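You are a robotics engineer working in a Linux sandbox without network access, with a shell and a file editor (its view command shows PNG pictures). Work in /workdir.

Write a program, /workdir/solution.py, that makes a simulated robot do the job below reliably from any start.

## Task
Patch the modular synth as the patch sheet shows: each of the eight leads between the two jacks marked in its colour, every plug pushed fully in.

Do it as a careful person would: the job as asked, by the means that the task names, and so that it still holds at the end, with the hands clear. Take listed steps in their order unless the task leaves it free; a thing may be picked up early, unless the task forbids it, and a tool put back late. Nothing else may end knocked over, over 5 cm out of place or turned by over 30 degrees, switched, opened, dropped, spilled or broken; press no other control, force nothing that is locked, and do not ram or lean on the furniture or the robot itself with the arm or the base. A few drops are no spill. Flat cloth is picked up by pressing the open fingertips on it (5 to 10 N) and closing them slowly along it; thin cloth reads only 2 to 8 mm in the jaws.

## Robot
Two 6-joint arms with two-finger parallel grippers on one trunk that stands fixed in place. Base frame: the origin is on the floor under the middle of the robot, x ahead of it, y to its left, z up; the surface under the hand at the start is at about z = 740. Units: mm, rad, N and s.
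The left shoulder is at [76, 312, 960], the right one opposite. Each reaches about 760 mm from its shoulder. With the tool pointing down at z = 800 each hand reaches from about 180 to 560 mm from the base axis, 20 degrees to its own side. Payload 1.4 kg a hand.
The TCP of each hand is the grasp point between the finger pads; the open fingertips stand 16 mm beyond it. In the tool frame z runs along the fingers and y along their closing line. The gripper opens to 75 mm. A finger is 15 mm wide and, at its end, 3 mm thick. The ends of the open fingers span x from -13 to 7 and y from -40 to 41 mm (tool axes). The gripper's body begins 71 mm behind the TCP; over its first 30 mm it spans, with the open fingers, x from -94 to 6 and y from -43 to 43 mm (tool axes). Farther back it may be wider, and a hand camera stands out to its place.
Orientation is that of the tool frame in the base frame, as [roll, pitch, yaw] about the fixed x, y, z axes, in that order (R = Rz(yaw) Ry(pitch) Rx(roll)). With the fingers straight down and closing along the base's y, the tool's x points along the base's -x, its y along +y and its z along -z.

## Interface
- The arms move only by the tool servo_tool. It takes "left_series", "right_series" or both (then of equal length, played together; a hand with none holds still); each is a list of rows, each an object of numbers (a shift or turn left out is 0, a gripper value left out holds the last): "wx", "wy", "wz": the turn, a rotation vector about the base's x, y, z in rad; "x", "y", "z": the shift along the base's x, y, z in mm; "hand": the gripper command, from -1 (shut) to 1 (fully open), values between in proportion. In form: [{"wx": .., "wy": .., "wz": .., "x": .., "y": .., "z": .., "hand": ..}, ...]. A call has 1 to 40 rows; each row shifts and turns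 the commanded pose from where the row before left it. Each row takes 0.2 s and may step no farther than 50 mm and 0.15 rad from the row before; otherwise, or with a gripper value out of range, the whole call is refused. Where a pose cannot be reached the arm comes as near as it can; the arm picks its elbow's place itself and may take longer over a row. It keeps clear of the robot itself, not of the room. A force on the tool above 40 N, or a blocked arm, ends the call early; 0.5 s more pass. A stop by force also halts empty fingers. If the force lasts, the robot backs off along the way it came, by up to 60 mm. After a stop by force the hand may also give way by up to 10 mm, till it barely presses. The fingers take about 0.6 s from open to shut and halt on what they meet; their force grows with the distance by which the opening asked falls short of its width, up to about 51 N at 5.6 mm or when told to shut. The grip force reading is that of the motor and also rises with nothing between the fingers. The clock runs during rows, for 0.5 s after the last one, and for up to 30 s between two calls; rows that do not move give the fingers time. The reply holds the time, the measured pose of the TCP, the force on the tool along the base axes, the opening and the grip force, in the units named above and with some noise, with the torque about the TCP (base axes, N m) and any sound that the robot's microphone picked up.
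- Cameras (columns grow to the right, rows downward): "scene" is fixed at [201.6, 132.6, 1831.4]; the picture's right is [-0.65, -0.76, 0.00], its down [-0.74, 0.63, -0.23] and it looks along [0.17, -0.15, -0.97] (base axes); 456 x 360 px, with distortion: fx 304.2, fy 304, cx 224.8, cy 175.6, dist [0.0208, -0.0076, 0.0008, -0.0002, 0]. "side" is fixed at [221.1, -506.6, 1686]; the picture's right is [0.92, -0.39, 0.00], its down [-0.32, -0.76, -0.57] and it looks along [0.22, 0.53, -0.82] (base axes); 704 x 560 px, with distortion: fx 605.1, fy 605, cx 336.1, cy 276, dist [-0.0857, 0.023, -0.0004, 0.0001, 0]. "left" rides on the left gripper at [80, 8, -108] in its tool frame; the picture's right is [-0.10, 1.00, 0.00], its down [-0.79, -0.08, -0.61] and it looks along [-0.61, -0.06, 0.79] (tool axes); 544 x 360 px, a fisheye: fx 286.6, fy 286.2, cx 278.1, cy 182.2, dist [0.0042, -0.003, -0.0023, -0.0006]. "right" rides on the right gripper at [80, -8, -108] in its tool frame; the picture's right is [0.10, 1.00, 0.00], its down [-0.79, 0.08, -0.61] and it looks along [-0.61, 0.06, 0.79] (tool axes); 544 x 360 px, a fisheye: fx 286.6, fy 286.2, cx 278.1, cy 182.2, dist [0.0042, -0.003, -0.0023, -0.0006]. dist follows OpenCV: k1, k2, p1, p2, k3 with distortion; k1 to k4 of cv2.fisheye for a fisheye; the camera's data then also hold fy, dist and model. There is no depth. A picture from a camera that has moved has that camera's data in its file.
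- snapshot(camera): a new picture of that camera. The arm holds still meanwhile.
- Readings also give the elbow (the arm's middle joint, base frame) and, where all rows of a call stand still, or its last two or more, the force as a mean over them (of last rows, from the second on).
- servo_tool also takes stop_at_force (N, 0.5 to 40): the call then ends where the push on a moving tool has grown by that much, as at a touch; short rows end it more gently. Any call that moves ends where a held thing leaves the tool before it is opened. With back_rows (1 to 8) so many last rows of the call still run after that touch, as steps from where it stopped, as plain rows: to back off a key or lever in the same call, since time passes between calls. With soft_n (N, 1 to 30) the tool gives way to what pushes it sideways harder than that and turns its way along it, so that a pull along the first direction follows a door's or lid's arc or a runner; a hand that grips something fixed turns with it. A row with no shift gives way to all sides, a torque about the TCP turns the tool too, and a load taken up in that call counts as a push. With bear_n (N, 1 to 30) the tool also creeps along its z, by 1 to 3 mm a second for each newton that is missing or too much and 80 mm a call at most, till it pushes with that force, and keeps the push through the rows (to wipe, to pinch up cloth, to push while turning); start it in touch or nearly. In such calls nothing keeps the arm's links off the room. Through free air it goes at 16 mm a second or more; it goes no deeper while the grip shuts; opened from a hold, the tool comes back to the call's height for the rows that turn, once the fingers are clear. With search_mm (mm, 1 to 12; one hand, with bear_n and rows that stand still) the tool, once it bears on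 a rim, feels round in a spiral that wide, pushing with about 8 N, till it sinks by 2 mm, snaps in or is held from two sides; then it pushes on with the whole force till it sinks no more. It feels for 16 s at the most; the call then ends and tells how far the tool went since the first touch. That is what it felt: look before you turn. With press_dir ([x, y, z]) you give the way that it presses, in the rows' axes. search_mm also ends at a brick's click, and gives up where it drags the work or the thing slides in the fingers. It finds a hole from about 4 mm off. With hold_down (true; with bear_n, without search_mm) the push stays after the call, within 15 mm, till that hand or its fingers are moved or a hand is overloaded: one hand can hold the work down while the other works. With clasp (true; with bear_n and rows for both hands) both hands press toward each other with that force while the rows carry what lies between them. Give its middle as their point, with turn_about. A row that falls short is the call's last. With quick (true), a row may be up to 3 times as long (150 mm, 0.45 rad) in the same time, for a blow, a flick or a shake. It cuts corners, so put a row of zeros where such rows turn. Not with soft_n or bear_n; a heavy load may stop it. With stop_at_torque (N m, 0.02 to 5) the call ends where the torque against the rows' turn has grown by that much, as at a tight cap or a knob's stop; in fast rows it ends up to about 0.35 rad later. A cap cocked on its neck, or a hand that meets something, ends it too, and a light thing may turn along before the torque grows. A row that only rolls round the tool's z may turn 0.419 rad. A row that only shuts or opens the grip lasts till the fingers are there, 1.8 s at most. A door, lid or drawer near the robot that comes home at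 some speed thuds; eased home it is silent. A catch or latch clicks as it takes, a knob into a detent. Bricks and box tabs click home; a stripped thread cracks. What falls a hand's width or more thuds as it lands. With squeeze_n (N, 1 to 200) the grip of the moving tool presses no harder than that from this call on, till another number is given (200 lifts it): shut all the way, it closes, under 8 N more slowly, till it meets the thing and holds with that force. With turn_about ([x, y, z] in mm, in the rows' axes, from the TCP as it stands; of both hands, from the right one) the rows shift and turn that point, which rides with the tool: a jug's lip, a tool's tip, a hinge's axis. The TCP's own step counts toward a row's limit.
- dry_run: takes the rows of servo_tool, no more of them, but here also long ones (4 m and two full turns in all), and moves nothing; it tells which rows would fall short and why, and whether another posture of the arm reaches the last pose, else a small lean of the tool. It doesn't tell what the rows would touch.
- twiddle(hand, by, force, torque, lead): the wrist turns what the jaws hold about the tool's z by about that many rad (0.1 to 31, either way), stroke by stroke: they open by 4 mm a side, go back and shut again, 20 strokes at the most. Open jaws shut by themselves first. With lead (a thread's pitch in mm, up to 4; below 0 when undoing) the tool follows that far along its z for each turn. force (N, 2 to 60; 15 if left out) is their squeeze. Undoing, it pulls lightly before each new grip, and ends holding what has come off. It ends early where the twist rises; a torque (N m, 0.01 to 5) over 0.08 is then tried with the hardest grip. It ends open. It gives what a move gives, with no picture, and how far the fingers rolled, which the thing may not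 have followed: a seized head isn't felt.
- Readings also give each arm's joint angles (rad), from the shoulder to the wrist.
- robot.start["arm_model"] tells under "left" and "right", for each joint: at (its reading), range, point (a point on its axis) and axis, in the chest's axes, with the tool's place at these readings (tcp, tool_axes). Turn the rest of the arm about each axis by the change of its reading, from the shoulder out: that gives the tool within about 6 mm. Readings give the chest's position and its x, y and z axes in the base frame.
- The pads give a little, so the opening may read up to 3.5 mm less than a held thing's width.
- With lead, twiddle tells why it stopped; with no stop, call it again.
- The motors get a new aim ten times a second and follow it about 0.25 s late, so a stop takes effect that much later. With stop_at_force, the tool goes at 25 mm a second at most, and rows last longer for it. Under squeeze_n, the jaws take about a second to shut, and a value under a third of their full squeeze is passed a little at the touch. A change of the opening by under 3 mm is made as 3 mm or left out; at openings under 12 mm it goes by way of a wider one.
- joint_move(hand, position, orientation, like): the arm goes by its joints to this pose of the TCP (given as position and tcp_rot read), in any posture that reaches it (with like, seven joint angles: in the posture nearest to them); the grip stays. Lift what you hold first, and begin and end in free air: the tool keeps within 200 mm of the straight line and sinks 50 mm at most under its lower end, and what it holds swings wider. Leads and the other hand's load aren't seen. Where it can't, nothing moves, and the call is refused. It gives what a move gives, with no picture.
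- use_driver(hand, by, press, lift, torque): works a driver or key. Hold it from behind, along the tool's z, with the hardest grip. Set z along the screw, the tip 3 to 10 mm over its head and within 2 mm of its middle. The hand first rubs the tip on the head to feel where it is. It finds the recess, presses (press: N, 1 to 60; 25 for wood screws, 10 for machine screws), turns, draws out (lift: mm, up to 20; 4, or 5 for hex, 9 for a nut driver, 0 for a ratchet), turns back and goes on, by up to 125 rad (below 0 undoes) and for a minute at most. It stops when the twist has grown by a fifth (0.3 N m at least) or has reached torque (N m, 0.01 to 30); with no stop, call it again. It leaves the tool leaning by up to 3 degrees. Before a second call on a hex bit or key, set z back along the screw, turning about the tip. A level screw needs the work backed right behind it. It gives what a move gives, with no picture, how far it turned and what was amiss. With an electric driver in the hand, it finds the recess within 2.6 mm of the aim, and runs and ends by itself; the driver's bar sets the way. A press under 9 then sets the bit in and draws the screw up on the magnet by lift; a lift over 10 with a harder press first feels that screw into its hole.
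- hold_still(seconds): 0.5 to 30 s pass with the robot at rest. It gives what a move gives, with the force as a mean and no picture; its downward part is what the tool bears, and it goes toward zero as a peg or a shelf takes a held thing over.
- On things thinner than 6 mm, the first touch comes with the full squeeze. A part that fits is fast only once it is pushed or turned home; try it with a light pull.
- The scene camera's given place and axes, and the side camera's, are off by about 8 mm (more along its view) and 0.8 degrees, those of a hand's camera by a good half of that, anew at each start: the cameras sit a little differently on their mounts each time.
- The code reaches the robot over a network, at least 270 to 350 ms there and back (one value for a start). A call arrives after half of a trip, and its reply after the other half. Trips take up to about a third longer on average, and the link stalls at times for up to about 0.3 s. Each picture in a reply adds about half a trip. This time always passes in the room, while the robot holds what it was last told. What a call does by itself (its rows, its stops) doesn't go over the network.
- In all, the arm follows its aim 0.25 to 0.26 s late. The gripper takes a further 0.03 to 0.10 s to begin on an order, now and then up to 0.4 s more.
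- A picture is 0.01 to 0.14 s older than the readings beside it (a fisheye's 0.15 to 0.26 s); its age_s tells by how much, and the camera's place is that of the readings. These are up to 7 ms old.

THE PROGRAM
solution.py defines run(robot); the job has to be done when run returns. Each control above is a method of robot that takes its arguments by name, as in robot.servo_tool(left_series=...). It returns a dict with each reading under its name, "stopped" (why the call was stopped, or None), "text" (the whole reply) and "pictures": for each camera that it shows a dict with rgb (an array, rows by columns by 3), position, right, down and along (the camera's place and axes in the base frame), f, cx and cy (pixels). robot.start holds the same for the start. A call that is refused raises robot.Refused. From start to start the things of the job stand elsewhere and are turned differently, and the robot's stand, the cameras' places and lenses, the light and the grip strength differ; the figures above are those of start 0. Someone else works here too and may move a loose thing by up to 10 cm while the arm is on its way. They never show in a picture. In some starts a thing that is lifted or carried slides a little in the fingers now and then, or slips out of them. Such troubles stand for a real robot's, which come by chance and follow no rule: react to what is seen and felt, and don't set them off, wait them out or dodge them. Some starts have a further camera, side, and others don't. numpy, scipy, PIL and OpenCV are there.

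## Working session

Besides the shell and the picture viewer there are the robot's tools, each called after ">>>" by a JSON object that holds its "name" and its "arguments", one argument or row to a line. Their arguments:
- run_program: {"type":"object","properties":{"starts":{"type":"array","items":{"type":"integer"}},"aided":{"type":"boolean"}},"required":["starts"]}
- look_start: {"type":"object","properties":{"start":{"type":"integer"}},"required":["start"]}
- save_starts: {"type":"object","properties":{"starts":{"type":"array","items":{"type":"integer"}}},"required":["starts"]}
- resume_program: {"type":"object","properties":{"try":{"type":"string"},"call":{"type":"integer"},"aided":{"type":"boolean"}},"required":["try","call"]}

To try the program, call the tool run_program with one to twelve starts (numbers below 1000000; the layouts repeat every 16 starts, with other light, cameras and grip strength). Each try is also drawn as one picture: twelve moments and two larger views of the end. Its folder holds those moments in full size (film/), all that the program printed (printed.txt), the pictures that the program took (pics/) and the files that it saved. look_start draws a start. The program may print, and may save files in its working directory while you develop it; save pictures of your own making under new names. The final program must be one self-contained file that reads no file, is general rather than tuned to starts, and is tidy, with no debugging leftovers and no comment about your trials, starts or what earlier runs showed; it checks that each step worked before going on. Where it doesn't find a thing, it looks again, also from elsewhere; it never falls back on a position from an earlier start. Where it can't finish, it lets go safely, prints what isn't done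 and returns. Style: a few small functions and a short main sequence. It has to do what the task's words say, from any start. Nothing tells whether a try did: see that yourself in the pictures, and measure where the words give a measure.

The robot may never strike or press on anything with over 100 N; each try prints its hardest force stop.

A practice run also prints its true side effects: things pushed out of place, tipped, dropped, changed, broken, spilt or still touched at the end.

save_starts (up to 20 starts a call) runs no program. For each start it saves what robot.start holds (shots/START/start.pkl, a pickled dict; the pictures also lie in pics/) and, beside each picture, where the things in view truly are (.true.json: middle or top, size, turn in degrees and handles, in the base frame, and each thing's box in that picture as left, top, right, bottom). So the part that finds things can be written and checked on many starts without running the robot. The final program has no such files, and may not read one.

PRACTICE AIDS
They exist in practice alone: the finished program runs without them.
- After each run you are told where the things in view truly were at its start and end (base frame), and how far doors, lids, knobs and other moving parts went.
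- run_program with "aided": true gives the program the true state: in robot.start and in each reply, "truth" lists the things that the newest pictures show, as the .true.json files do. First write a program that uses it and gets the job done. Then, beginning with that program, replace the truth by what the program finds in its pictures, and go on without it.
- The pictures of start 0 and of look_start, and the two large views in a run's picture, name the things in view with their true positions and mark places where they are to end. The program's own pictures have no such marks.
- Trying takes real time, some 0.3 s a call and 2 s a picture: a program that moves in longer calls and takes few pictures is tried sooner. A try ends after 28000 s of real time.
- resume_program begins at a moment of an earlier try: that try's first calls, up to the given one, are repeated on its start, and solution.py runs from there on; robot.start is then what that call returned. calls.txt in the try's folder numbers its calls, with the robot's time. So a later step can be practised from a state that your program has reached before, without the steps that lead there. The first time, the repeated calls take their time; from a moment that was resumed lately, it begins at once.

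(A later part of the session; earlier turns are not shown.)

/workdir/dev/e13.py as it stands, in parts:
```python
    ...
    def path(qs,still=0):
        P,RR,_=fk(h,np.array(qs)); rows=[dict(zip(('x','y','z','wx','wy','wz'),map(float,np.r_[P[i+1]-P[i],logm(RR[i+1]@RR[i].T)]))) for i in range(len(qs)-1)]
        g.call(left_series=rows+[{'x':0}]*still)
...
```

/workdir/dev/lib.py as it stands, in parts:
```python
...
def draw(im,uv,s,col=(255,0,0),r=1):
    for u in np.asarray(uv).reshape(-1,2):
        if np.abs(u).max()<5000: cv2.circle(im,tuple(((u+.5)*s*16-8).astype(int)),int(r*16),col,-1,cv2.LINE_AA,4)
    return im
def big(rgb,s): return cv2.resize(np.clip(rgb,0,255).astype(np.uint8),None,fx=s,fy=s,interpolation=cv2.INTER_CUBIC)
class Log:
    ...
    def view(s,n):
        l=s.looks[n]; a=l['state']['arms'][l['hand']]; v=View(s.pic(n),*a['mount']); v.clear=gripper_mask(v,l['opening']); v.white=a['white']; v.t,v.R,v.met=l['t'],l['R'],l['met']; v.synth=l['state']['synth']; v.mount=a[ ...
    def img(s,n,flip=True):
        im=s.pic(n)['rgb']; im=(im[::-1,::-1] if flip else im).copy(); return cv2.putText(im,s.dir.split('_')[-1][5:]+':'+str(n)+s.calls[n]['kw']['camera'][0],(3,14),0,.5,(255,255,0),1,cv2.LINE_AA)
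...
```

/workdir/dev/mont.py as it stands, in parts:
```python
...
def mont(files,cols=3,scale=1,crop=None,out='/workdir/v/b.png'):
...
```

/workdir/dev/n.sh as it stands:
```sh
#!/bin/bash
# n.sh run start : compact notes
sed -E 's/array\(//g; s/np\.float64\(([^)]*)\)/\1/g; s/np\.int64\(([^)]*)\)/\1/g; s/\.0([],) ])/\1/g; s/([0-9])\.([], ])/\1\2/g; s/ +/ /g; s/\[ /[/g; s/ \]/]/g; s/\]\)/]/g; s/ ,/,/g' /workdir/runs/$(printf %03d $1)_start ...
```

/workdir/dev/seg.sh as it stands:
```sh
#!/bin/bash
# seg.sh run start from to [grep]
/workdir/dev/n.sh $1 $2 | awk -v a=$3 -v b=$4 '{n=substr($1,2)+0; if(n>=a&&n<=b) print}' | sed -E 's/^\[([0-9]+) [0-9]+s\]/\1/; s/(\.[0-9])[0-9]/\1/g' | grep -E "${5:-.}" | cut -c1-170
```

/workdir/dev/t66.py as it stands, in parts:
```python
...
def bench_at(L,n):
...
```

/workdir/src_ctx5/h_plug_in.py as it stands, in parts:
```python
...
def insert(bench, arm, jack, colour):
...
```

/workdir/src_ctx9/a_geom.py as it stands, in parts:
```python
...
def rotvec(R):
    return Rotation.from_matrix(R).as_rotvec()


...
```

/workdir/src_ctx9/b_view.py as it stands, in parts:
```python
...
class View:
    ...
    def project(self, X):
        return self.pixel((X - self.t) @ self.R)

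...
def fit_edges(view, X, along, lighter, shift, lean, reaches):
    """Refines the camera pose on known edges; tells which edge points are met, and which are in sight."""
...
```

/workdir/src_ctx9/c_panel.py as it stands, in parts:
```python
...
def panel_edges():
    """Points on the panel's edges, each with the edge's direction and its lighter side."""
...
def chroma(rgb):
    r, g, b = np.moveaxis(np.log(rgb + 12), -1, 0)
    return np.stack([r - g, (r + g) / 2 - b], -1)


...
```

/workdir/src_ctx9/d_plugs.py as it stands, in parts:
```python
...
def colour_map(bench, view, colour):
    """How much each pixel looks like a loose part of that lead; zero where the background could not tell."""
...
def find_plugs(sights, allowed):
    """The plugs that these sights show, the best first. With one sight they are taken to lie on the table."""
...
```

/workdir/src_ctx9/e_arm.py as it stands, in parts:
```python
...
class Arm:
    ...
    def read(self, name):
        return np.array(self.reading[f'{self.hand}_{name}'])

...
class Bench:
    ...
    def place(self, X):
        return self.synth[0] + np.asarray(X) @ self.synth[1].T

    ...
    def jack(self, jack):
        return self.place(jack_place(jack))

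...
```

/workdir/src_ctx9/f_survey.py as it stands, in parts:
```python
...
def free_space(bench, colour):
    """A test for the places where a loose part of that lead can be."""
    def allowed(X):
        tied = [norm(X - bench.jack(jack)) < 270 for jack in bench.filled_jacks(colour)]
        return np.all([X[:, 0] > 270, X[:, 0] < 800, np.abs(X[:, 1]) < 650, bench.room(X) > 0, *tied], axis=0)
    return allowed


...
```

```bash
cd /workdir; cat > dev/t88.py <<'E'
from t66 import *
L=Log('29:30'); ims=[]
for n in [18,20,27,29,1355,1357,1364,1366]:
    b=bench_at(L,n); v=L.view(n); m=colour_map(b,v,'pink'); ps=find_plugs([(v,m)],free_space(b,'pink'))
    print(n,v.met,v.white,[(p.middle.round(),round(p.score,2)) for p in ps])
    if n in (27,1357,1364):
        im=big(v.rgb,1); mm=np.dstack([np.clip((m+.3)*255,0,255)]*3).astype(np.uint8)
        for p in ps: draw(im,v.project(p.middle),1,r=2)
        ims+= [im[::-1,::-1].copy(),mm[::-1,::-1].copy()]
mont(ims,2)
E
cd dev; python t88.py
```

```text
Traceback (most recent call last):
  File "/workdir/dev/t88.py", line 4, in <module>
    b=bench_at(L,n); v=L.view(n); m=colour_map(b,v,'pink'); ps=find_plugs([(v,m)],free_space(b,'pink'))
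  File "/workdir/dev/t66.py", line 12, in bench_at
    b.span=st['table'][0][1],st['table'][1][1]
           ~~^^^^^^^^^
KeyError: 'table'
```

```bash
cd /workdir/dev; sed -i "s/        b.span=st\['table'\]\[0\]\[1\],st\['table'\]\[1\]\[1\]/        b.span=(-400,400)/" t66.py; python t88.py
```

```text
18 159 [ 0. -0.] []
20 227 [ 0. -0.] []
27 161 [-0.04 -0.02] []
29 194 [-0.04 -0.02] []
1355 135 [ 0. -0.] [(array([409., 200., 744.]), np.float64(0.56))]
1357 175 [ 0. -0.] []
1364 140 [-0.04 -0.02] []
1366 173 [-0.04 -0.02] []
```

View /workdir/v/b.png

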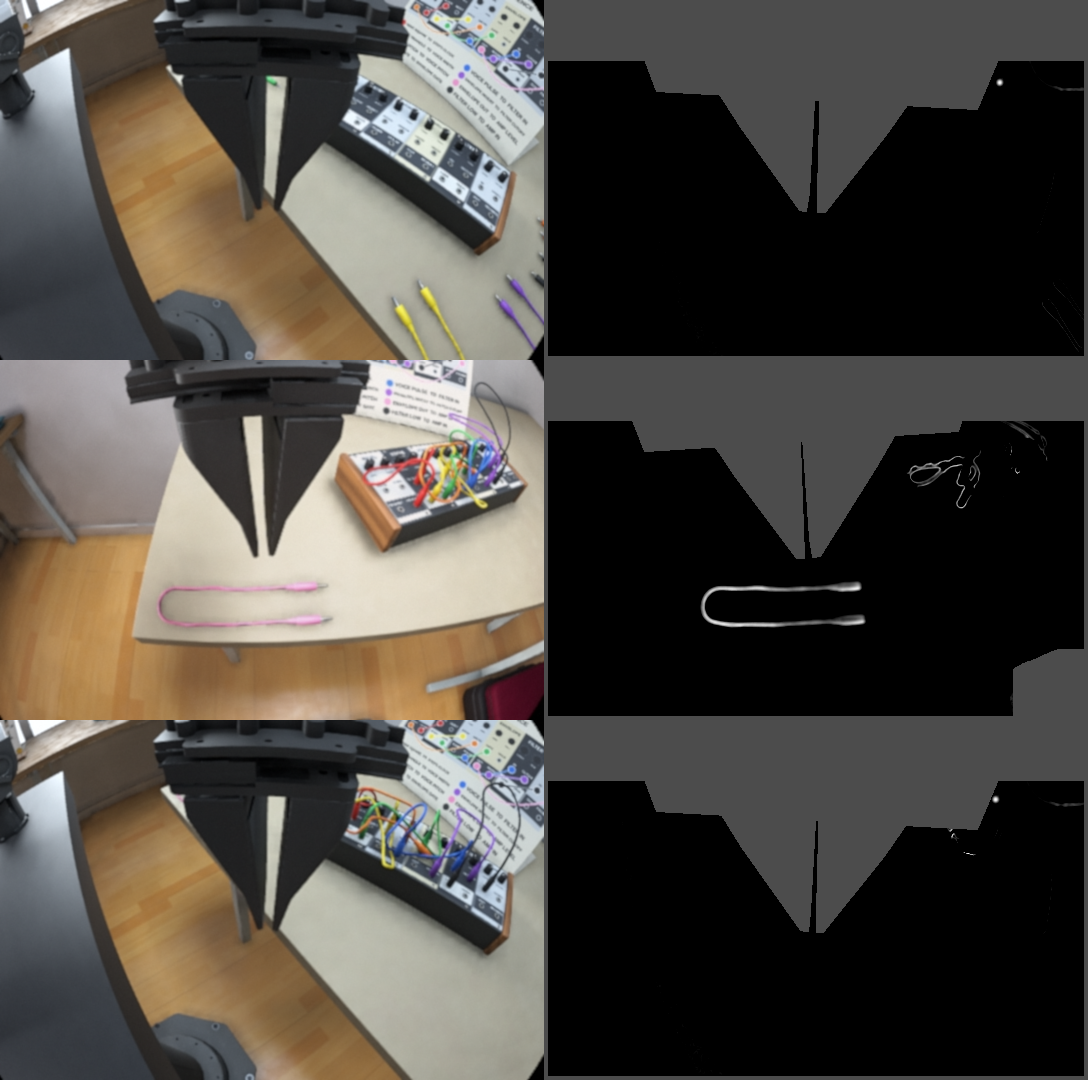

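```bash
cd /workdir; grep -n "CHROMA" -A4 src/c_panel.py | head -12; cat > dev/t88.py <<'E'
from t66 import *
L=Log('29:30'); ims=[]
for n in [18,20,22,24,27,29,31,33,1355,1357,1359,1361,1364,1366,1368,1370]:
    b=bench_at(L,n); v=L.view(n); m=colour_map(b,v,'pink'); ps=find_plugs([(v,m)],free_space(b,'pink'))
    print(n,v.met,v.white,[(p.middle.round(),round(p.score,2)) for p in ps])
    if ps or n==1357:
        im=big(v.rgb,1); mm=np.dstack([np.clip((m+.3)*255,0,255)]*3).astype(np.uint8)
        for p in ps: draw(im,v.project(p.middle),1,r=2)
        ims+= [im[::-1,::-1].copy(),mm[::-1,::-1].copy()]
    if n==1357:
        r=v.rgb[::-1,::-1]; print(r[221:233,305]); print(chroma(r[221:233,305]))
mont(ims,2)
E
cd dev; python t88.py
```

```text
134:CHROMA = {'red': (1.0, 0.55), 'orange': (0.52, 0.82), 'yellow': (0.05, 1.1), 'green': (-0.74, 0.14),
135-          'blue': (-0.42, -0.72), 'purple': (0.34, -0.52), 'pink': (0.46, -0.04)}
136:COLOURS = (*CHROMA, 'black')
137-SHEET_SLOPE, SHEET_SCALE = np.radians(60), 1.195
138-
139-
140-def chroma(rgb):
--
147:    aim = np.array(CHROMA[colour])
148-    along = tint @ unit(aim)
149-    across = np.abs(tint @ unit([aim[1], -aim[0]]))
150-    return along / norm(aim) * np.clip(2 - across / (0.07 + 0.16 * np.abs(along)), 0, 1)
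18 159 [ 0. -0.] []
20 227 [ 0. -0.] []
22 196 [ 0. -0.] [(array([329., -80., 744.]), np.float64(0.61))]
24 234 [ 0. -0.] [(array([332.,  16., 744.]), np.float64(0.6)), (array([331., -84., 744.]), np.float64(0.57))]
27 161 [-0.04 -0.02] []
29 194 [-0.04 -0.02] []
31 153 [-0.04 -0.02] []
33 178 [-0.04 -0.02] []
1355 135 [ 0. -0.] [(array([409., 200., 744.]), np.float64(0.56))]
1357 175 [ 0. -0.] []
[[222. 201. 200.]
 [226. 194. 208.]
 [232. 191. 217.]
 [240. 197. 227.]
 [245. 200. 233.]
 [243. 192. 227.]
 [237. 175. 214.]
 [224. 155. 194.]
 [203. 136. 168.]
 [188. 138. 155.]
 [187. 156. 158.]
 [192. 175. 168.]]
[[ 0.09  0.05]
 [ 0.14  0.01]
 [ 0.18 -0.03]
 [ 0.19 -0.04]
 [ 0.19 -0.05]
 [ 0.22 -0.05]
 [ 0.29 -0.05]
 [ 0.35 -0.04]
 [ 0.37 -0.01]
 [ 0.29  0.04]
 [ 0.17  0.07]
 [ 0.09  0.08]]
1359 169 [ 0. -0.] []
1361 205 [ 0. -0.] [(array([339.,   7., 744.]), np.float64(0.64)), (array([ 331., -108.,  744.]), np.float64(0.6))]
1364 140 [-0.04 -0.02] []
1366 173 [-0.04 -0.02] []
1368 155 [-0.04 -0.02] []
1370 149 [-0.04 -0.02] []
```

View /workdir/v/b.png

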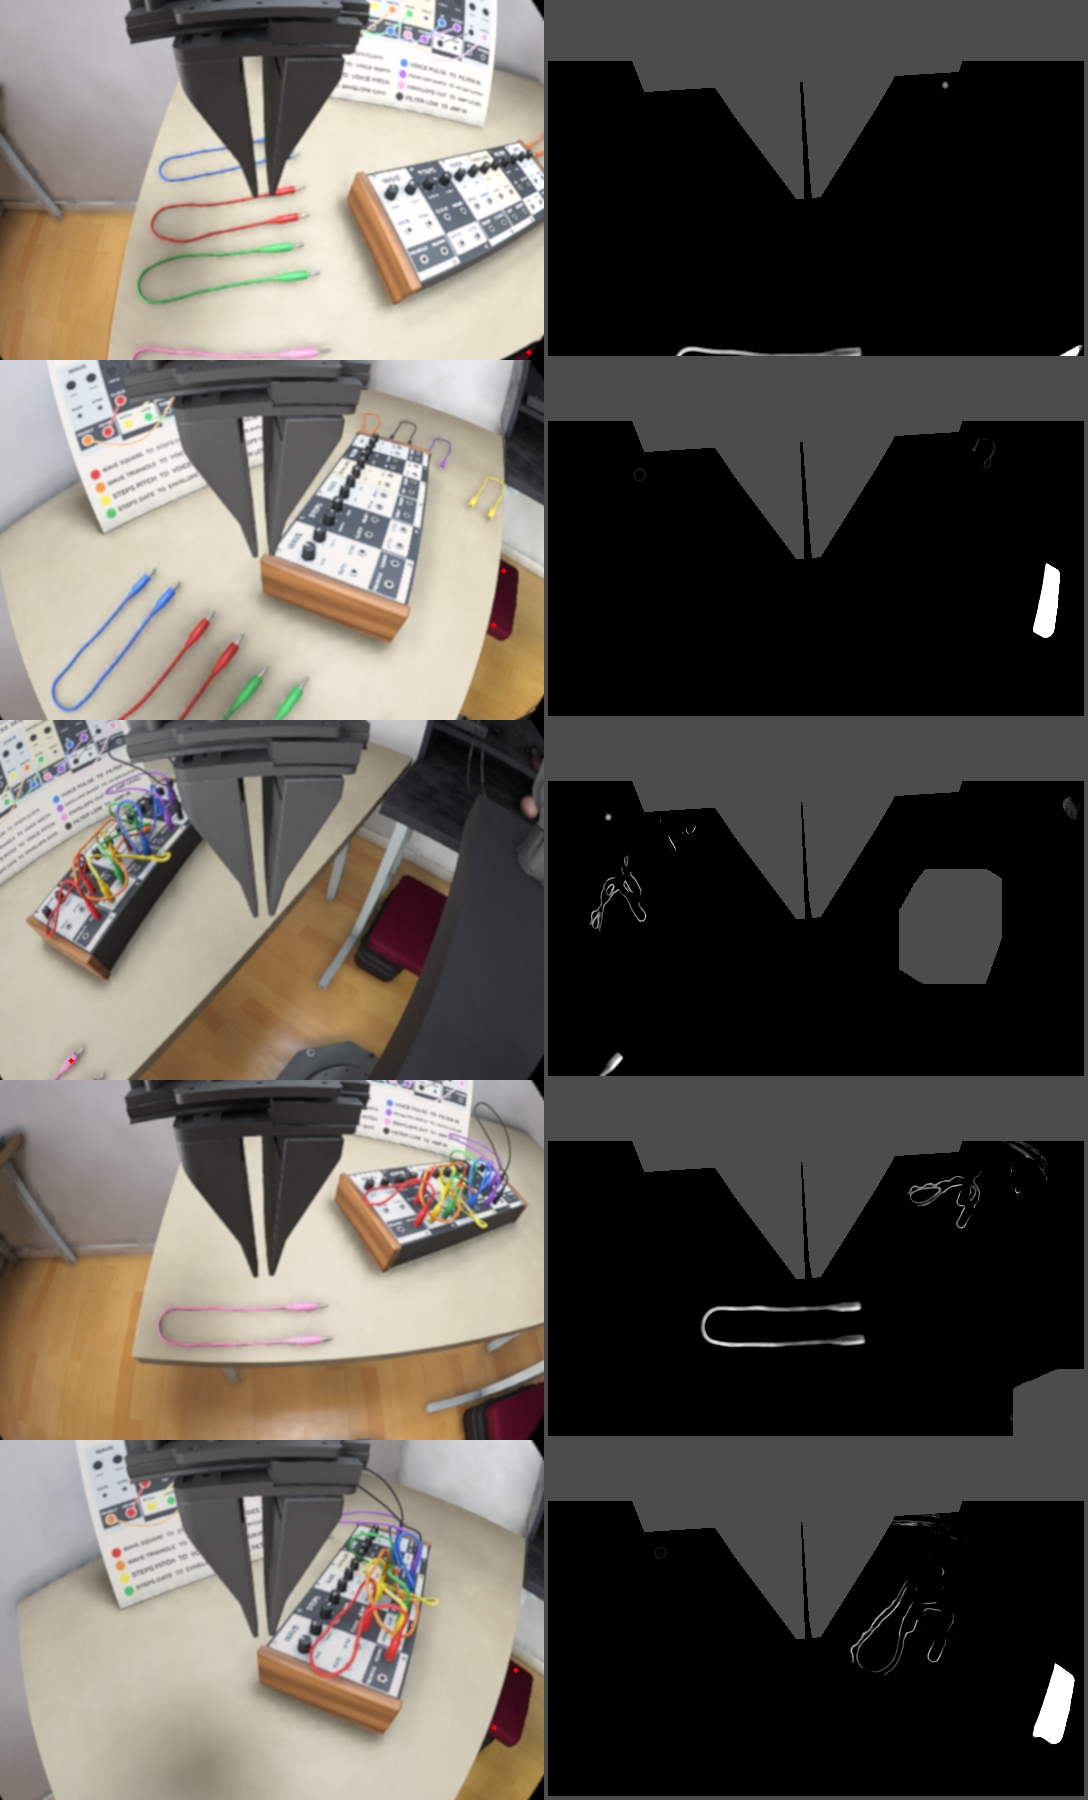

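```bash
cd /workdir; for d in runs/02[5-9]_start*; do r=$(basename $d); r1=${r:0:3}; s=${r#*start}; [ -f $d/notes.txt ] || continue; echo -n "$r1:$s "; grep -h "survey" $d/notes.txt | head -1 | python3 -c "
import sys,re
t=sys.stdin.read(); print(' '.join(f'{c[:3]}{float(v):.2f}' for c,v in sorted(re.findall(r\"'(\w+)': \(\[[^\]]*\], ([0-9.]+)\)\",t))),end=' | ')"; dev/n.sh $((10#$r1)) $s | grep "found pink" | grep -oE "0\.[0-9]+\)" | head -5 | tr '\n' ' '; echo; done
```

```text
025:1 bla0.60 blu0.74 gre0.43 ora0.66 pin0.97 pur0.78 red0.79 yel0.57 | 
025:10 bla0.72 blu0.49 gre0.45 ora0.40 pin1.03 pur0.91 red0.82 yel0.57 | 0.99) 0.98) 0.94) 
025:5 bla0.67 blu0.84 gre0.67 ora0.51 pin1.02 pur0.65 red0.82 yel0.58 | 
025:7 bla0.56 blu0.61 gre0.35 ora0.64 pin0.99 pur0.39 red0.88 yel0.54 | 0.97) 0.96) 0.93) 0.89) 0.97) 
026:16 bla0.55 blu0.81 gre0.56 ora0.60 pin1.03 pur0.85 red0.93 yel0.61 | 0.94) 0.88) 0.91) 
026:18 bla0.73 blu0.70 gre0.63 ora0.77 pin0.90 pur0.82 red0.72 yel0.58 | 0.98) 0.98) 0.96) 
026:19 bla0.58 blu0.81 gre0.73 ora0.68 pin0.98 pur0.83 red0.88 yel0.60 | 0.99) 0.99) 0.97) 
026:22 bla0.64 blu0.40 gre0.67 ora0.58 pin0.95 pur0.80 red0.77 yel0.57 | 0.99) 0.99) 0.96) 0.97) 0.83) 
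027:24 bla0.63 blu0.69 gre0.65 ora0.59 pin0.94 pur0.94 red0.87 yel0.55 | 0.99) 0.97) 0.98) 0.95) 0.96) 
027:25 bla0.45 blu0.70 gre0.66 ora0.58 pin1.01 pur0.58 red0.69 yel0.48 | 0.99) 0.98) 0.99) 
027:27 bla0.54 blu0.74 gre0.76 ora0.68 pin0.98 pur0.80 red0.89 yel0.62 | 0.99) 0.96) 0.94) 
027:29 bla0.77 blu0.92 gre0.80 ora0.80 pin0.88 pur0.95 red1.00 yel0.64 | 0.9) 0.59) 0.97) 
028:24  | 
029:28 bla0.82 blu0.71 gre0.67 ora0.71 pin0.98 pur0.82 red0.94 yel0.71 | 0.91) 0.89) 0.93) 0.89) 
029:30 bla0.61 blu0.39 gre0.66 ora0.62 pin0.27 pur0.75 red0.66 yel0.51 | 
029:31 bla0.72 blu0.91 gre0.79 ora0.80 pin1.04 pur0.79 red0.84 yel0.70 | 0.98) 0.98) 0.93) 
029:34 bla0.64 blu0.87 gre0.83 ora0.75 pin0.98 pur0.56 red0.72 yel0.46 | 0.99) 0.97) 0.9) 
029:35 bla0.66 blu0.88 gre0.74 ora0.76 pin0.94 pur0.85 red0.86 yel0.57 | 0.99) 0.98) 0.9) 0.91) 0.9) 
029:37 bla0.60 blu0.67 gre0.55 ora0.57 pin0.79 pur0.59 red0.55 yel0.57 | 0.94) 0.91) 0.72) 
029:39 bla0.62 blu0.57 gre0.40 ora0.76 pin1.01 pur0.59 red0.81 yel0.60 | 0.98) 0.97) 0.92) 0.82) 0.92) 
029:42 bla0.45 blu0.29 gre0.48 ora0.08 pin0.90 pur0.73 red0.64 yel0.47 | 0.95) 0.92) 0.83) 0.76) 0.87) 
```

```bash
cd /workdir; cat runs/029_start30/printed.txt | tail -30 | cut -c1-600; python - <<'E'
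import sys; sys.path.insert(0,'dev')
from t66 import *
L=Log('29:30')
for n in (440,720,930,1338,2000):
    b=bench_at(L,n); print(n,b.synth[0],np.degrees(rotvec(b.synth[1])[2]),{j:b.jack(j).round() for j in [(0,0),(0,3),(1,5),(1,6)]})
E
```

```text
EXC
440 [545.92 -53.82 792.5 ] 11.227929921221019 {(0, 0): array([473.,  86., 794.]), (0, 3): array([489.,   5., 794.]), (1, 5): array([533., -42., 794.]), (1, 6): array([538., -69., 794.])}
720 [564.4  -51.62 792.5 ] 16.464271960200936 {(0, 0): array([479.,  81., 794.]), (0, 3): array([502.,   2., 794.]), (1, 5): array([550., -41., 794.]), (1, 6): array([558., -68., 794.])}
930 [564.98 -52.17 792.5 ] 16.39975302864129 {(0, 0): array([479.,  80., 794.]), (0, 3): array([503.,   1., 794.]), (1, 5): array([551., -42., 794.]), (1, 6): array([559., -68., 794.])}
1338 [565.64 -53.11 792.5 ] 16.306227533663307 {(0, 0): array([480.,  80., 794.]), (0, 3): array([504.,   0., 794.]), (1, 5): array([552., -43., 794.]), (1, 6): array([559., -69., 794.])}
2000 [556.16 -58.42 792.5 ] 12.639797500499144 {(0, 0): array([480.,  79., 794.]), (0, 3): array([498.,  -1., 794.]), (1, 5): array([543., -47., 794.]), (1, 6): array([549., -74., 794.])}
```

```bash
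cd /workdir; dev/seg.sh 29 30 1456 3000 "SETBACK|take|DONE|relocate|found [og]|wall|check|lay|opening" | grep -v "pink" | cut -c1-200 | head -60; python - <<'E'
import sys; sys.path.insert(0,'dev')
from t66 import *
L=Log('29:30')
ns=[n for n in L.snaps if n in (803,827,844,850,924,926,930)]+[n for n in L.snaps if n>2560][-2:]
print(ns); mont([L.img(n) for n in ns],3)
E
```

```text
1478 check synth 212 [-0.8 0.6 2.0]
1548 check synth 205 [-1.2 1.2 3.6]
1618 check synth 193 [-0.7 -0.7 1.3]
1660 found orange [([592, 92, 776], 28, 22, 0.5)] []
1672 found orange [([548, -69, 809], 62, 28, 0.6)] []
1672 take orange left (0, 0) [44 -25]
1679 SETBACK next_step ['orange'] the plug is no longer there
1687 found orange [([555, -73, 800], -29, 51, 0.7)] []
1687 take orange right (0, 0) [49 -31]
1691 SETBACK next_step ['orange'] the plug lies otherwise than it seemed
1696 check synth 205 [-0.7 1.2 1.8]
1708 found orange [([547, -76, 805], 91, 21, 0.7)] []
1708 take orange right (0, 0) [41 -31]
1712 SETBACK next_step ['orange'] the plug lies otherwise than it seemed
1727 found orange [([551, -76, 800], 2, 54, 0.7)] []
1727 SETBACK next_step ['orange'] no plug can be reached
1729 check synth 212 [-0.9 -0.2 1.1]
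1741 found orange [([553, -75, 797], -8, 51, 0.7)] []
1741 SETBACK next_step ['orange'] no plug can be reached
1753 found orange [([548, -82, 807], -85, -19, 0.6)] []
1753 relocate orange right
1759 SETBACK next_step ['orange'] the plug is no longer there
1764 check synth 201 [0.6 -1.4 1.8]
1776 found orange [([550, -80, 804], -13, 51, 0.7)] []
1776 take orange right (0, 0) [42 -36]
1787 opening 0.8 tip [7.5 0 36.0] slant 48 cost 4.3 way [-0.4 0.7 -0.5] short 11.6 16 twist -1.2
1787 SETBACK next_step ['orange'] the plug was missed
1802 found orange [([604, 50, 762], 48, 60, 0.5)] []
1814 found orange [([551, -85, 803], 26, 37, 0.6)] []
1814 relocate orange left
1822 SETBACK next_step ['orange'] a move was stopped
1828 check synth 203 [-9.3 -6.0 2.3]
1840 found orange [([541, -92, 803], 58, 55, 0.5)] []
1840 take orange left (0, 0) [43 -43]
1845 SETBACK next_step ['orange'] the plug is no longer there
1919 check synth 203 [-1.2 0.8 1.6]
1989 check synth 201 [0.1 1.4 1.9]
2059 check synth 201 [-0.0 0.9 1.6]
2129 check synth 207 [-1.4 1.2 0.3]
2175 found orange [([540, -85, 804], -59, 32, 0.5)] []
2187 found orange [([544, -78, 793], -56, 31, 0.5)] []
2199 found orange [([539, -92, 806], 16, 59, 0.5)] []
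2207 found orange [] []
2219 found orange [([495, 37, 798], 52, -4, 0.5)] []
2231 found orange [([540, -85, 800], -61, 23, 0.5)] []
2231 take orange left (0, 0) [41 -43]
2236 SETBACK next_step ['orange'] the plug is no longer there
2250 found orange [([536, -84, 800], -60, 45, 0.5)] []
2262 found orange [([533, -86, 806], -34, 30, 0.6)] []
2262 take orange right (0, 0) [37 -36]
2273 opening 21.1 tip [5.4 0 36.9] slant 47.9 cost 2.8 way [0.4 0.8 -0.4] short 13.7 28 twist -4.7
2273 SETBACK next_step ['orange'] the plug was missed
2278 check synth 191 [-1.0 2.6 2.6]
2290 found orange [([537, -80, 804], -61, 43, 0.5)] []
2302 found orange [([536, -86, 805], -27, 30, 0.6)] []
2302 take orange right (0, 0) [40 -36]
2306 SETBACK next_step ['orange'] the plug lies otherwise than it seemed
2321 found orange [] []
2333 found orange [([549, -81, 791], 35, 52, 0.5)] []
2345 found orange [] []
[803, 827, 844, 850, 930, 2589, 2591]
```

View /workdir/v/b.png

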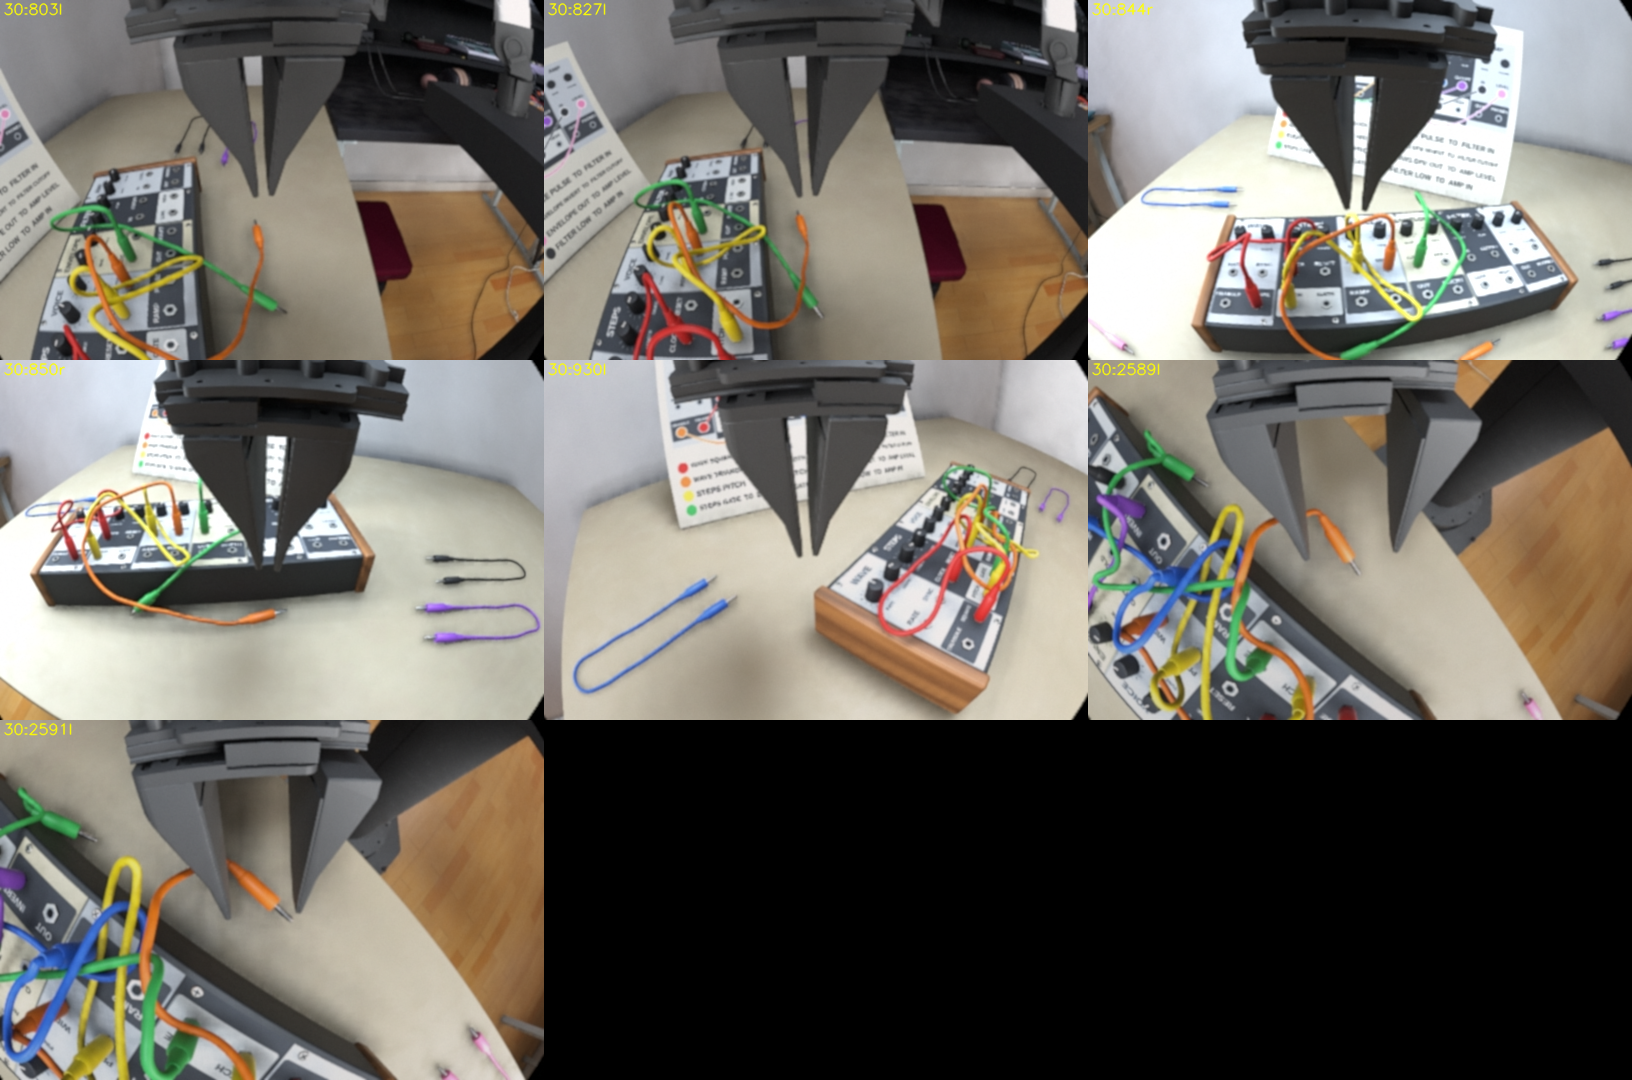

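```bash
cd /workdir; dev/seg.sh 29 30 490 662 | grep -v "^[0-9]* met" | cut -c1-150 | head -90; python - <<'E'
import sys; sys.path.insert(0,'dev')
from t66 import *
L=Log('29:30')
ns=[n for n in L.snaps if 493<n<506 or 538<n<548]
print(ns); mont([L.img(n) for n in ns[:6]],3)
E
```

```text
493 found orange [([480, -115, 763], -123, 51, 0.6)] []
493 wall 11.5 right 5.0 [0.3 0.0 -0.9] 5.6 -4.5
495 wall at 29.7 49.6 [0.1 -0.6 0.9]
497 wall at 11.9 21.9 [-4 -2.1 0.1]
499 wall at 9.2 10.6 [-6.5 -1.7 1.5]
501 down 3.9 5.5 [-8.2 0.4 10.1] -0.1
502 down 2.3 5.9 [-20 -1.9 25.1] -0.3
503 STOP stopped in row 1 (right hand): the force on the tool passed its limit at 40 N (the readings are from after the stop); the commanded pose is n
503 SETBACK next_step ['orange'] a move was stopped
506 calibrate [-0.0 -0.1 0] -0 [-0.3 -0.9 1 -1.8 -1.6 -0.9 0.1 0.1 -0.8 0 1.1 -0.3] [23, 22]
510 found orange [([477, -103, 761], -126, 55, 0.6)] []
510 take orange left (0, 0) [-13 -48]
515 closer [6.9 -6.4 11.2] 4.3 0.8
517 closer [0.5 -1.2 0.5] 0.4 0.9
519 down 2.2 -0.5 [-3.3 3.5 1.4] -0.0
520 down -0.8 -0.2 [-2.5 2.1 1.1] -0.0
521 down -4.3 0.6 [-3.6 3.4 0.8] -0.0
522 opening 0 tip [20.7 0 19.3] slant 60.8 cost 6.5 way [0.8 0.2 -0.4] short -4.3 16 twist -3.9
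522 SETBACK next_step ['orange'] the plug was missed
528 check synth 216 [17.5 4.5 0.9]
528 calibrate [-0.0 -0.1 0] 0.0 [-0.3 -0.9 1 -1.8 -1.5 -0.9 0.1 0 -0.7 0 1.1 -0.2] [23, 23]
537 found orange [([499, -105, 762], -127, 54, 0.7)] []
537 wall 12.6 right 5.0 [0.3 0.1 -0.9] 5.6 -3.3
540 wall at 29.2 52.7 [-0.2 0 1.3]
542 wall at 11.3 20.7 [-4.4 -1.4 0.7]
544 wall at 8.1 11.8 [-4.2 -0.4 2.1]
546 down 3.9 4.7 [-12.2 -2.3 9.6] -0.1
547 down 2.3 5.3 [-17.7 -1.6 23.6] -0.2
549 wall opening 0 0.0
552 calibrate [0.2 -0.7 0] -0.0 [-0.2 -0.7 0.8 -1.8 -1.5 -0.8 0.1 0 -0.7 0 1 -0.3] [25, 24]
561 found orange [([496, -102, 762], -129, 56, 0.7)] []
561 take orange left (0, 0) [-15 -44]
565 closer [-0.1 -0.8 -0.7] 1.3 0.6
567 closer [-0.1 0.7 -0.0] 1.3 0.7
569 down 2.6 -1.7 [-0.3 -2.4 3.8] -0.2
570 down 1.5 -1.2 [-6 3.4 4.7] -0.2
571 opening 8.6 tip [20.8 0 26.7] slant 60.3 cost 4.3 way [0.8 0.1 -0.4] short 1.5 28 twist -1.2
573 plan (0, 0) left az -23.4 lean 56.3 cost 2.1
586 held [174, 160, 151] [210, 212, 210, 212] 236.5
586 side -1.5 0.4 1 2.9 -3 0.5 []
586 plan (0, 0) left az -23.4 lean 55.3 cost 1.3
588 hover [0.0 1.9 3.9]
590 hover [-2.2 2.2 4.0]
592 hover [-4.4 3.1 1.1]
594 hover [-0.4 -1.6 2.3]
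597 push False [-0.6 0.4 0.5] cmd [0 0 -4.5] felt [1.1 -0.1 3.8] []
599 push False [-2.7 0.1 1.1] cmd [0 0 -9] felt [1.6 -1.4 8.9] []
601 push False [-4.0 1.9 1.4] cmd [0 0 -13.5] felt [0.8 -0.9 13.2] []
607 hover [2.0 -1.2 4.1]
609 hover [-2.6 2.0 2.1]
611 hover [-2.8 0.7 5.5]
613 hover [-1.8 0.4 0.4]
616 push False [0.1 0.0 0.6] cmd [0 0 -4.5] felt [-1.8 1.8 7.3] []
618 push True [2.1 0.3 -0.2] cmd [0 0 -9] felt [-4.8 2.4 13.5] []
624 hover [-2.0 0.1 2]
626 hover [-0.9 -1.1 4.0]
628 hover [-1.0 0.2 2.1]
630 hover [3.0 -0.9 1.7]
633 push False [-0.2 -0.4 0.5] cmd [0 0 -4.5] felt [-1.5 1.2 6.7] []
635 push True [0.3 0.3 -0.4] cmd [0 0 -9] felt [1.1 -0.5 8.9] []
637 push False [-0.7 0.9 -0.3] cmd [0 0 -13.5] felt [-5.1 2 20.1] []
642 plan (0, 0) left az -23.4 lean 55.3 cost 1.3
655 held [167, 164, 153] [221, 224, 220, 219] 241.5
655 side -0.2 0.4 1 -0 3 0.5 []
655 plan (0, 0) left az -23.4 lean 56.3 cost 2.1
657 hover [-0.9 2.8 4.6]
660 SETBACK next_step ['orange'] the panel is not to be seen
661 lay [388.2 -20.8 744.5] 108.1 25.7 14.7
[495, 497, 499, 540, 542, 544]
```

View /workdir/v/b.png

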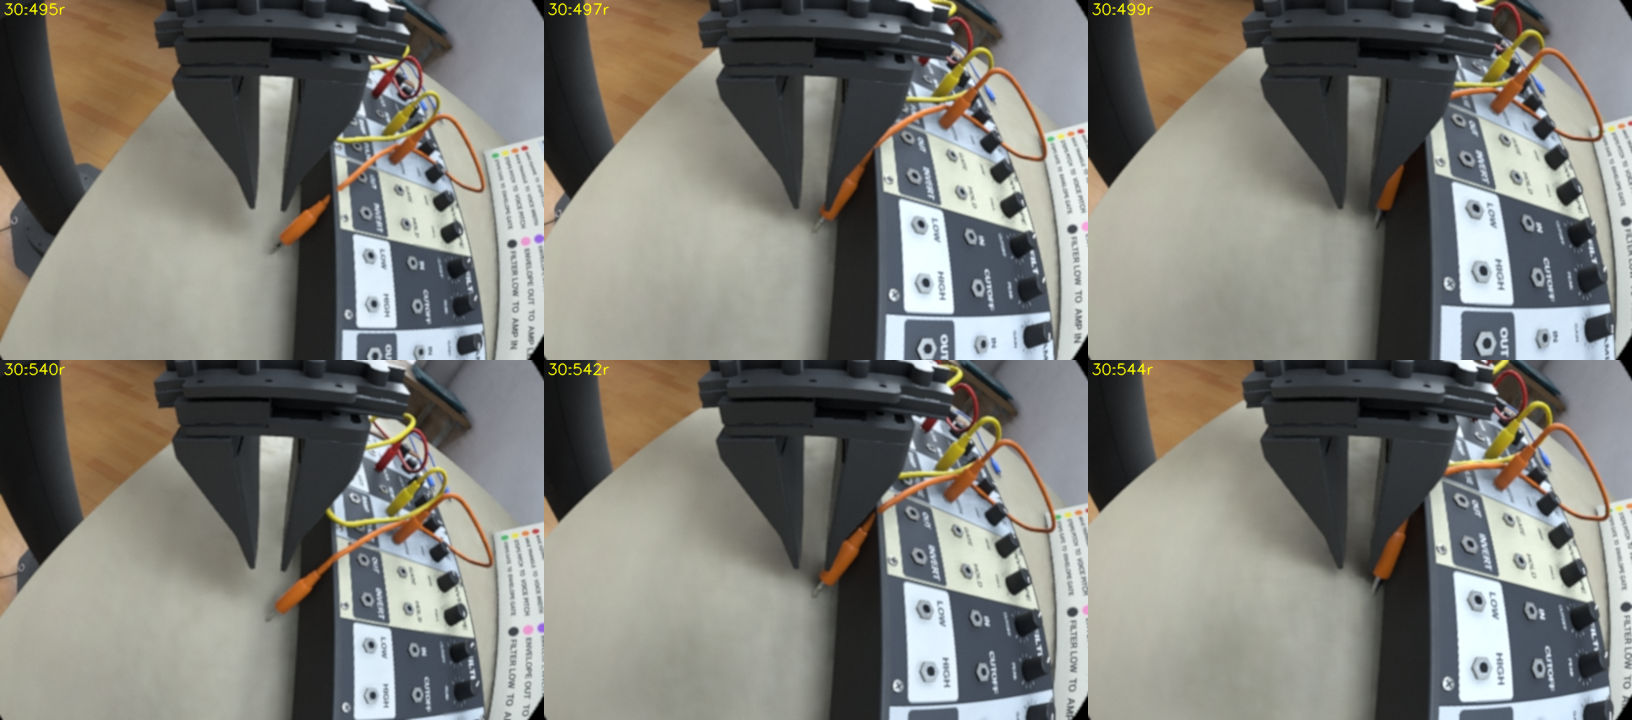

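```bash
cd /workdir; sed -n 1,133p src/c_panel.py
```

```text
# ---------------------------------------------------------------- the hand in its own camera

def nominal_mount(hand):
    s = SIDE[hand]
    R = np.array([[-0.0976 * s, -0.787, -0.6092], [0.9952, -0.0772 * s, -0.0597 * s], [0, -0.612, 0.7908]])
    return np.array([80, 8 * s, -108.0]), Rotation.from_matrix(R).as_matrix()


def fit_mount(hand, pictures):
    """The camera's true place on the gripper, from the outline of the open fingers."""
    z = np.arange(14, -31, -2.0)
    outer = np.interp(-z, [-14, -10, -5, 0, 10, 20, 30], [40.1, 40.8, 41.7, 42.4, 44.4, 48.2, 52.45])
    back = np.interp(-z, [-14, -10, 0, 30], [-7, -11, -18.9, -36.9])
    edges = []
    for s in (1, -1):
        for line, lighter in ((np.c_[7 + 0 * z, s * outer, z], s), (np.c_[back, s * 37.5 + 0 * z, z], -s)):
            edges += [(*p, *a, 0, lighter, 0) for p, a in zip(line, unit(np.gradient(line, axis=0)))]
        edges += [(x, s * 37.5, 16, 1, 0, 0, 0, -s, 0.5) for x in (-3, 0, 3)]
        edges += [(7, s * 38.6, 16, 0, 1, 0, 0, 0, 1)] * 4
    X, along, lighter = np.split(np.array(edges), 3, axis=1)
    view = View(dict(pictures[0], rgb=np.max([p['rgb'] for p in pictures], axis=0)), *nominal_mount(hand))
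    fit_regions(view, np.r_[X + 2 * lighter, X + 5 * lighter, X - 1.2 * lighter],
                np.repeat([1, 1, -1], len(X)), view.t, 7, 0.01)
    met, seen = fit_edges(view, X, along, lighter, 10, 0.01, (4, 3, 2, 2))
    return (view.t, view.R) if met.sum() > 0.6 * seen.sum() else None


def gripper_mask(view, opening):
    """Marks the pixels that the fingers and the gripper's body hide; the view is in tool axes."""
    clear = np.zeros(view.grey.shape, np.float32)
    clear[3:300, 3:-3] = 1
    for s in (1, -1):
        outline = [(7, 16, 3), (-5, 16, 2), (7, 0, 6), (7, -20, 12), (-31, -20, 8), (7, -40, 23), (7, -62, 30),
                   (-60, -50, 20)]
        corners = np.array([(x, s * (opening / 2 + y), z) for x, z, thick in outline for y in (0, thick)])
        cv2.fillConvexPoly(clear, cv2.convexHull(view.project(corners).astype(np.int32)), 0)
    cv2.fillConvexPoly(clear, cv2.convexHull(view.project(np.array(
        [(x, y, z) for x in (8, -60) for y in (-55, 55) for z in (-58, -80)])).astype(np.int32)), 0)
    return cv2.erode(clear, np.ones((3, 3)))


# ---------------------------------------------------------------- the synth's panel

MODULE = 55.0
ROWS = (-44.6, -10.5)
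DARK_MODULES = (1, 4)
NUT = 2.0


def module_tone(y):
    return np.where(np.isin((3 * MODULE - y) // MODULE, DARK_MODULES), -1.0, 1.0)


def panel_regions():
    """Points of the panel and of its black front wall, with their tone."""
    x, y = grid([-59, -51, -38, -33, -23, -18, -3, 6, 15, 51, 59], (np.arange(48) - 23.5) * MODULE / 8)
    tone = module_tone(y) * np.where((x > -54) & (x < -28), -1, 1)
    wall_y, wall_z = grid(np.arange(-154, 155, 14.0), [-4, -14, -30])
    return (np.r_[np.c_[x, y, 0 * x], np.c_[0 * wall_y - 65, wall_y, wall_z]], np.r_[tone, -np.ones(len(wall_y))])


def panel_edges():
    """Points on the panel's edges, each with the edge's direction and its lighter side."""
    edges = []
    for y in np.add.outer((np.arange(6) - 2.5) * MODULE, np.arange(-21, 22, 6)).ravel():
        tone = module_tone(y)
        edges += [(-27.5, y, 0, 0, 1, 0, tone, 0, 0), (-54.7, y, 0, 0, 1, 0, -tone, 0, 0)]
        if tone > 0:
            edges.append((-63.05, y, 0, 0, 1, 0, 1, 0, 0))
    for y in MODULE * np.array([-3, -2, -1, 1, 2, 3]):
        lighter = np.sign(module_tone(y + 1) - module_tone(y - 1)) if abs(y) < 150 else -np.sign(y)
        edges += [(x, y, 0, 1, 0, 0, 0, lighter, 0) for x in np.r_[-61, -58, -23:61:5]]
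    return np.split(np.array(edges, float), 3, axis=1)


def search_panel(view, xs, height, slope, scale):
    """Rough place and axes of the panel, or of its drawing, wherever it is in the picture."""
    X, tone = panel_regions()
    X, tone = scale * X[X[:, 2] == 0][::5], tone[X[:, 2] == 0][::5]
    image = np.dstack([cv2.GaussianBlur(view.grey, (0, 0), 2), view.clear])
    places = np.stack(grid(xs, np.arange(-330, 331, 9.0), [height]), 1)
    found = []
    for yaw in np.radians(np.arange(-30, 31, 4)):
        axes = about(2, yaw) @ about(1, -slope)
        values = sample(image, view.project(places[:, None] + X @ axes.T))
        likeness = correlation(values[..., 0], tone, values[..., 1] > 0.99)
        found.append((likeness.max(), places[likeness.argmax()], axes))
    return max(found, key=lambda f: f[0])[1:]


def register(view, frame, shift, lean, scale=1.0):
    """Moves the view's camera to where the panel in that frame says it is; tells whether that worked.

    The edges are fitted from one beginning after another, till most of them are met."""
    place, axes = frame
    t0, R0 = view.t, view.R
    X, tone = panel_regions()
    used = (X[:, 2] == 0) | (scale == 1)
    points, along, lighter = panel_edges()
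    edges = place + scale * points @ axes.T, along @ axes.T, lighter @ axes.T
    fit_regions(view, place + scale * X[used] @ axes.T, tone[used], view.t + 130 * view.R[:, 2], shift, lean)
    starts = [(view.t, view.R, ()), (t0, R0, (14, 10)), (t0 + 5 * UP, R0, ())]
    starts += [(t0 + RNG.normal(0, 3, 3), R0 @ turn(RNG.normal(0, 0.02, 3)), (10,)) for _ in range(20)]
    best = -np.inf, 0, 0, t0, R0
    for i, (view.t, view.R, wider) in enumerate(starts):
        met, seen = map(np.sum, fit_edges(view, *edges, shift, lean, (*wider, 6, 4, 3, 2, 2)))
        best = max(best, (met - norm(view.t - t0), met, seen, view.t, view.R), key=lambda fit: fit[0])
        if i > 0 and (best[1] > 0.68 * best[2] or best[2] < 70):
            break
    _, view.met, seen, view.t, view.R = best
    if view.met < max(70, 0.4 * seen, min(7 * norm(view.t - t0), 120)):
        view.t, view.R, view.met = t0, R0, 0
    return view.met > 0


def locate_panel(view, xs, height, slope=0.0, scale=1.0):
    """The frame of the panel, or of its drawing, as this view's camera sees it; None if it doesn't."""
    place, axes = search_panel(view, xs, height, slope, scale)
    t0, R0 = view.t, view.R
    register(view, (place, axes), 12, 0.05, scale)
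    back, t = R0 @ view.R.T, view.t
    view.t, view.R = t0, R0
    return (t0 + back @ (place - t), back @ axes) if view.met > 120 else None


def jack_place(jack):
    row, column = jack
    return np.array([ROWS[row], (5.5 - column) * MODULE / 2, NUT])


# ---------------------------------------------------------------- colours and the patch sheet
```

```bash
cd /workdir; cat > dev/t89.py <<'E'
from t66 import *
r=sys.argv[1]; L=Log(r); ims=[]
for n in map(int,sys.argv[2].split(',')):
    b=bench_at(L,n); v=L.view(n); P,A,Li=panel_edges(); X=b.place(P)
    t,R=v.t,v.R; met,seen=fit_edges(v,X,A@b.synth[1].T,Li@b.synth[1].T,4,.02,(2,)); v.t,v.R=t,R
    print(n,v.met,met.sum(),seen.sum(),v.t)
    im=big(v.rgb,1.5); draw(im,v.project(X[met]),1.5,(0,255,0),1.5); draw(im,v.project(X[seen&~met]),1.5,(255,0,0),1.5)
    ims.append(cv2.putText(im[::-1,::-1].copy(),str(n),(3,16),0,.6,(255,255,0),2))
mont(ims,2)
E
cd dev; python t89.py 29:30 588,592,597,659
```

```text
588 114 112 242 [343.61 148.43 817.75]
592 103 104 242 [340.7  152.57 815.67]
597 0 60 242 [342.5  147.07 813.01]
659 0 92 242 [343.03 147.73 812.76]
```

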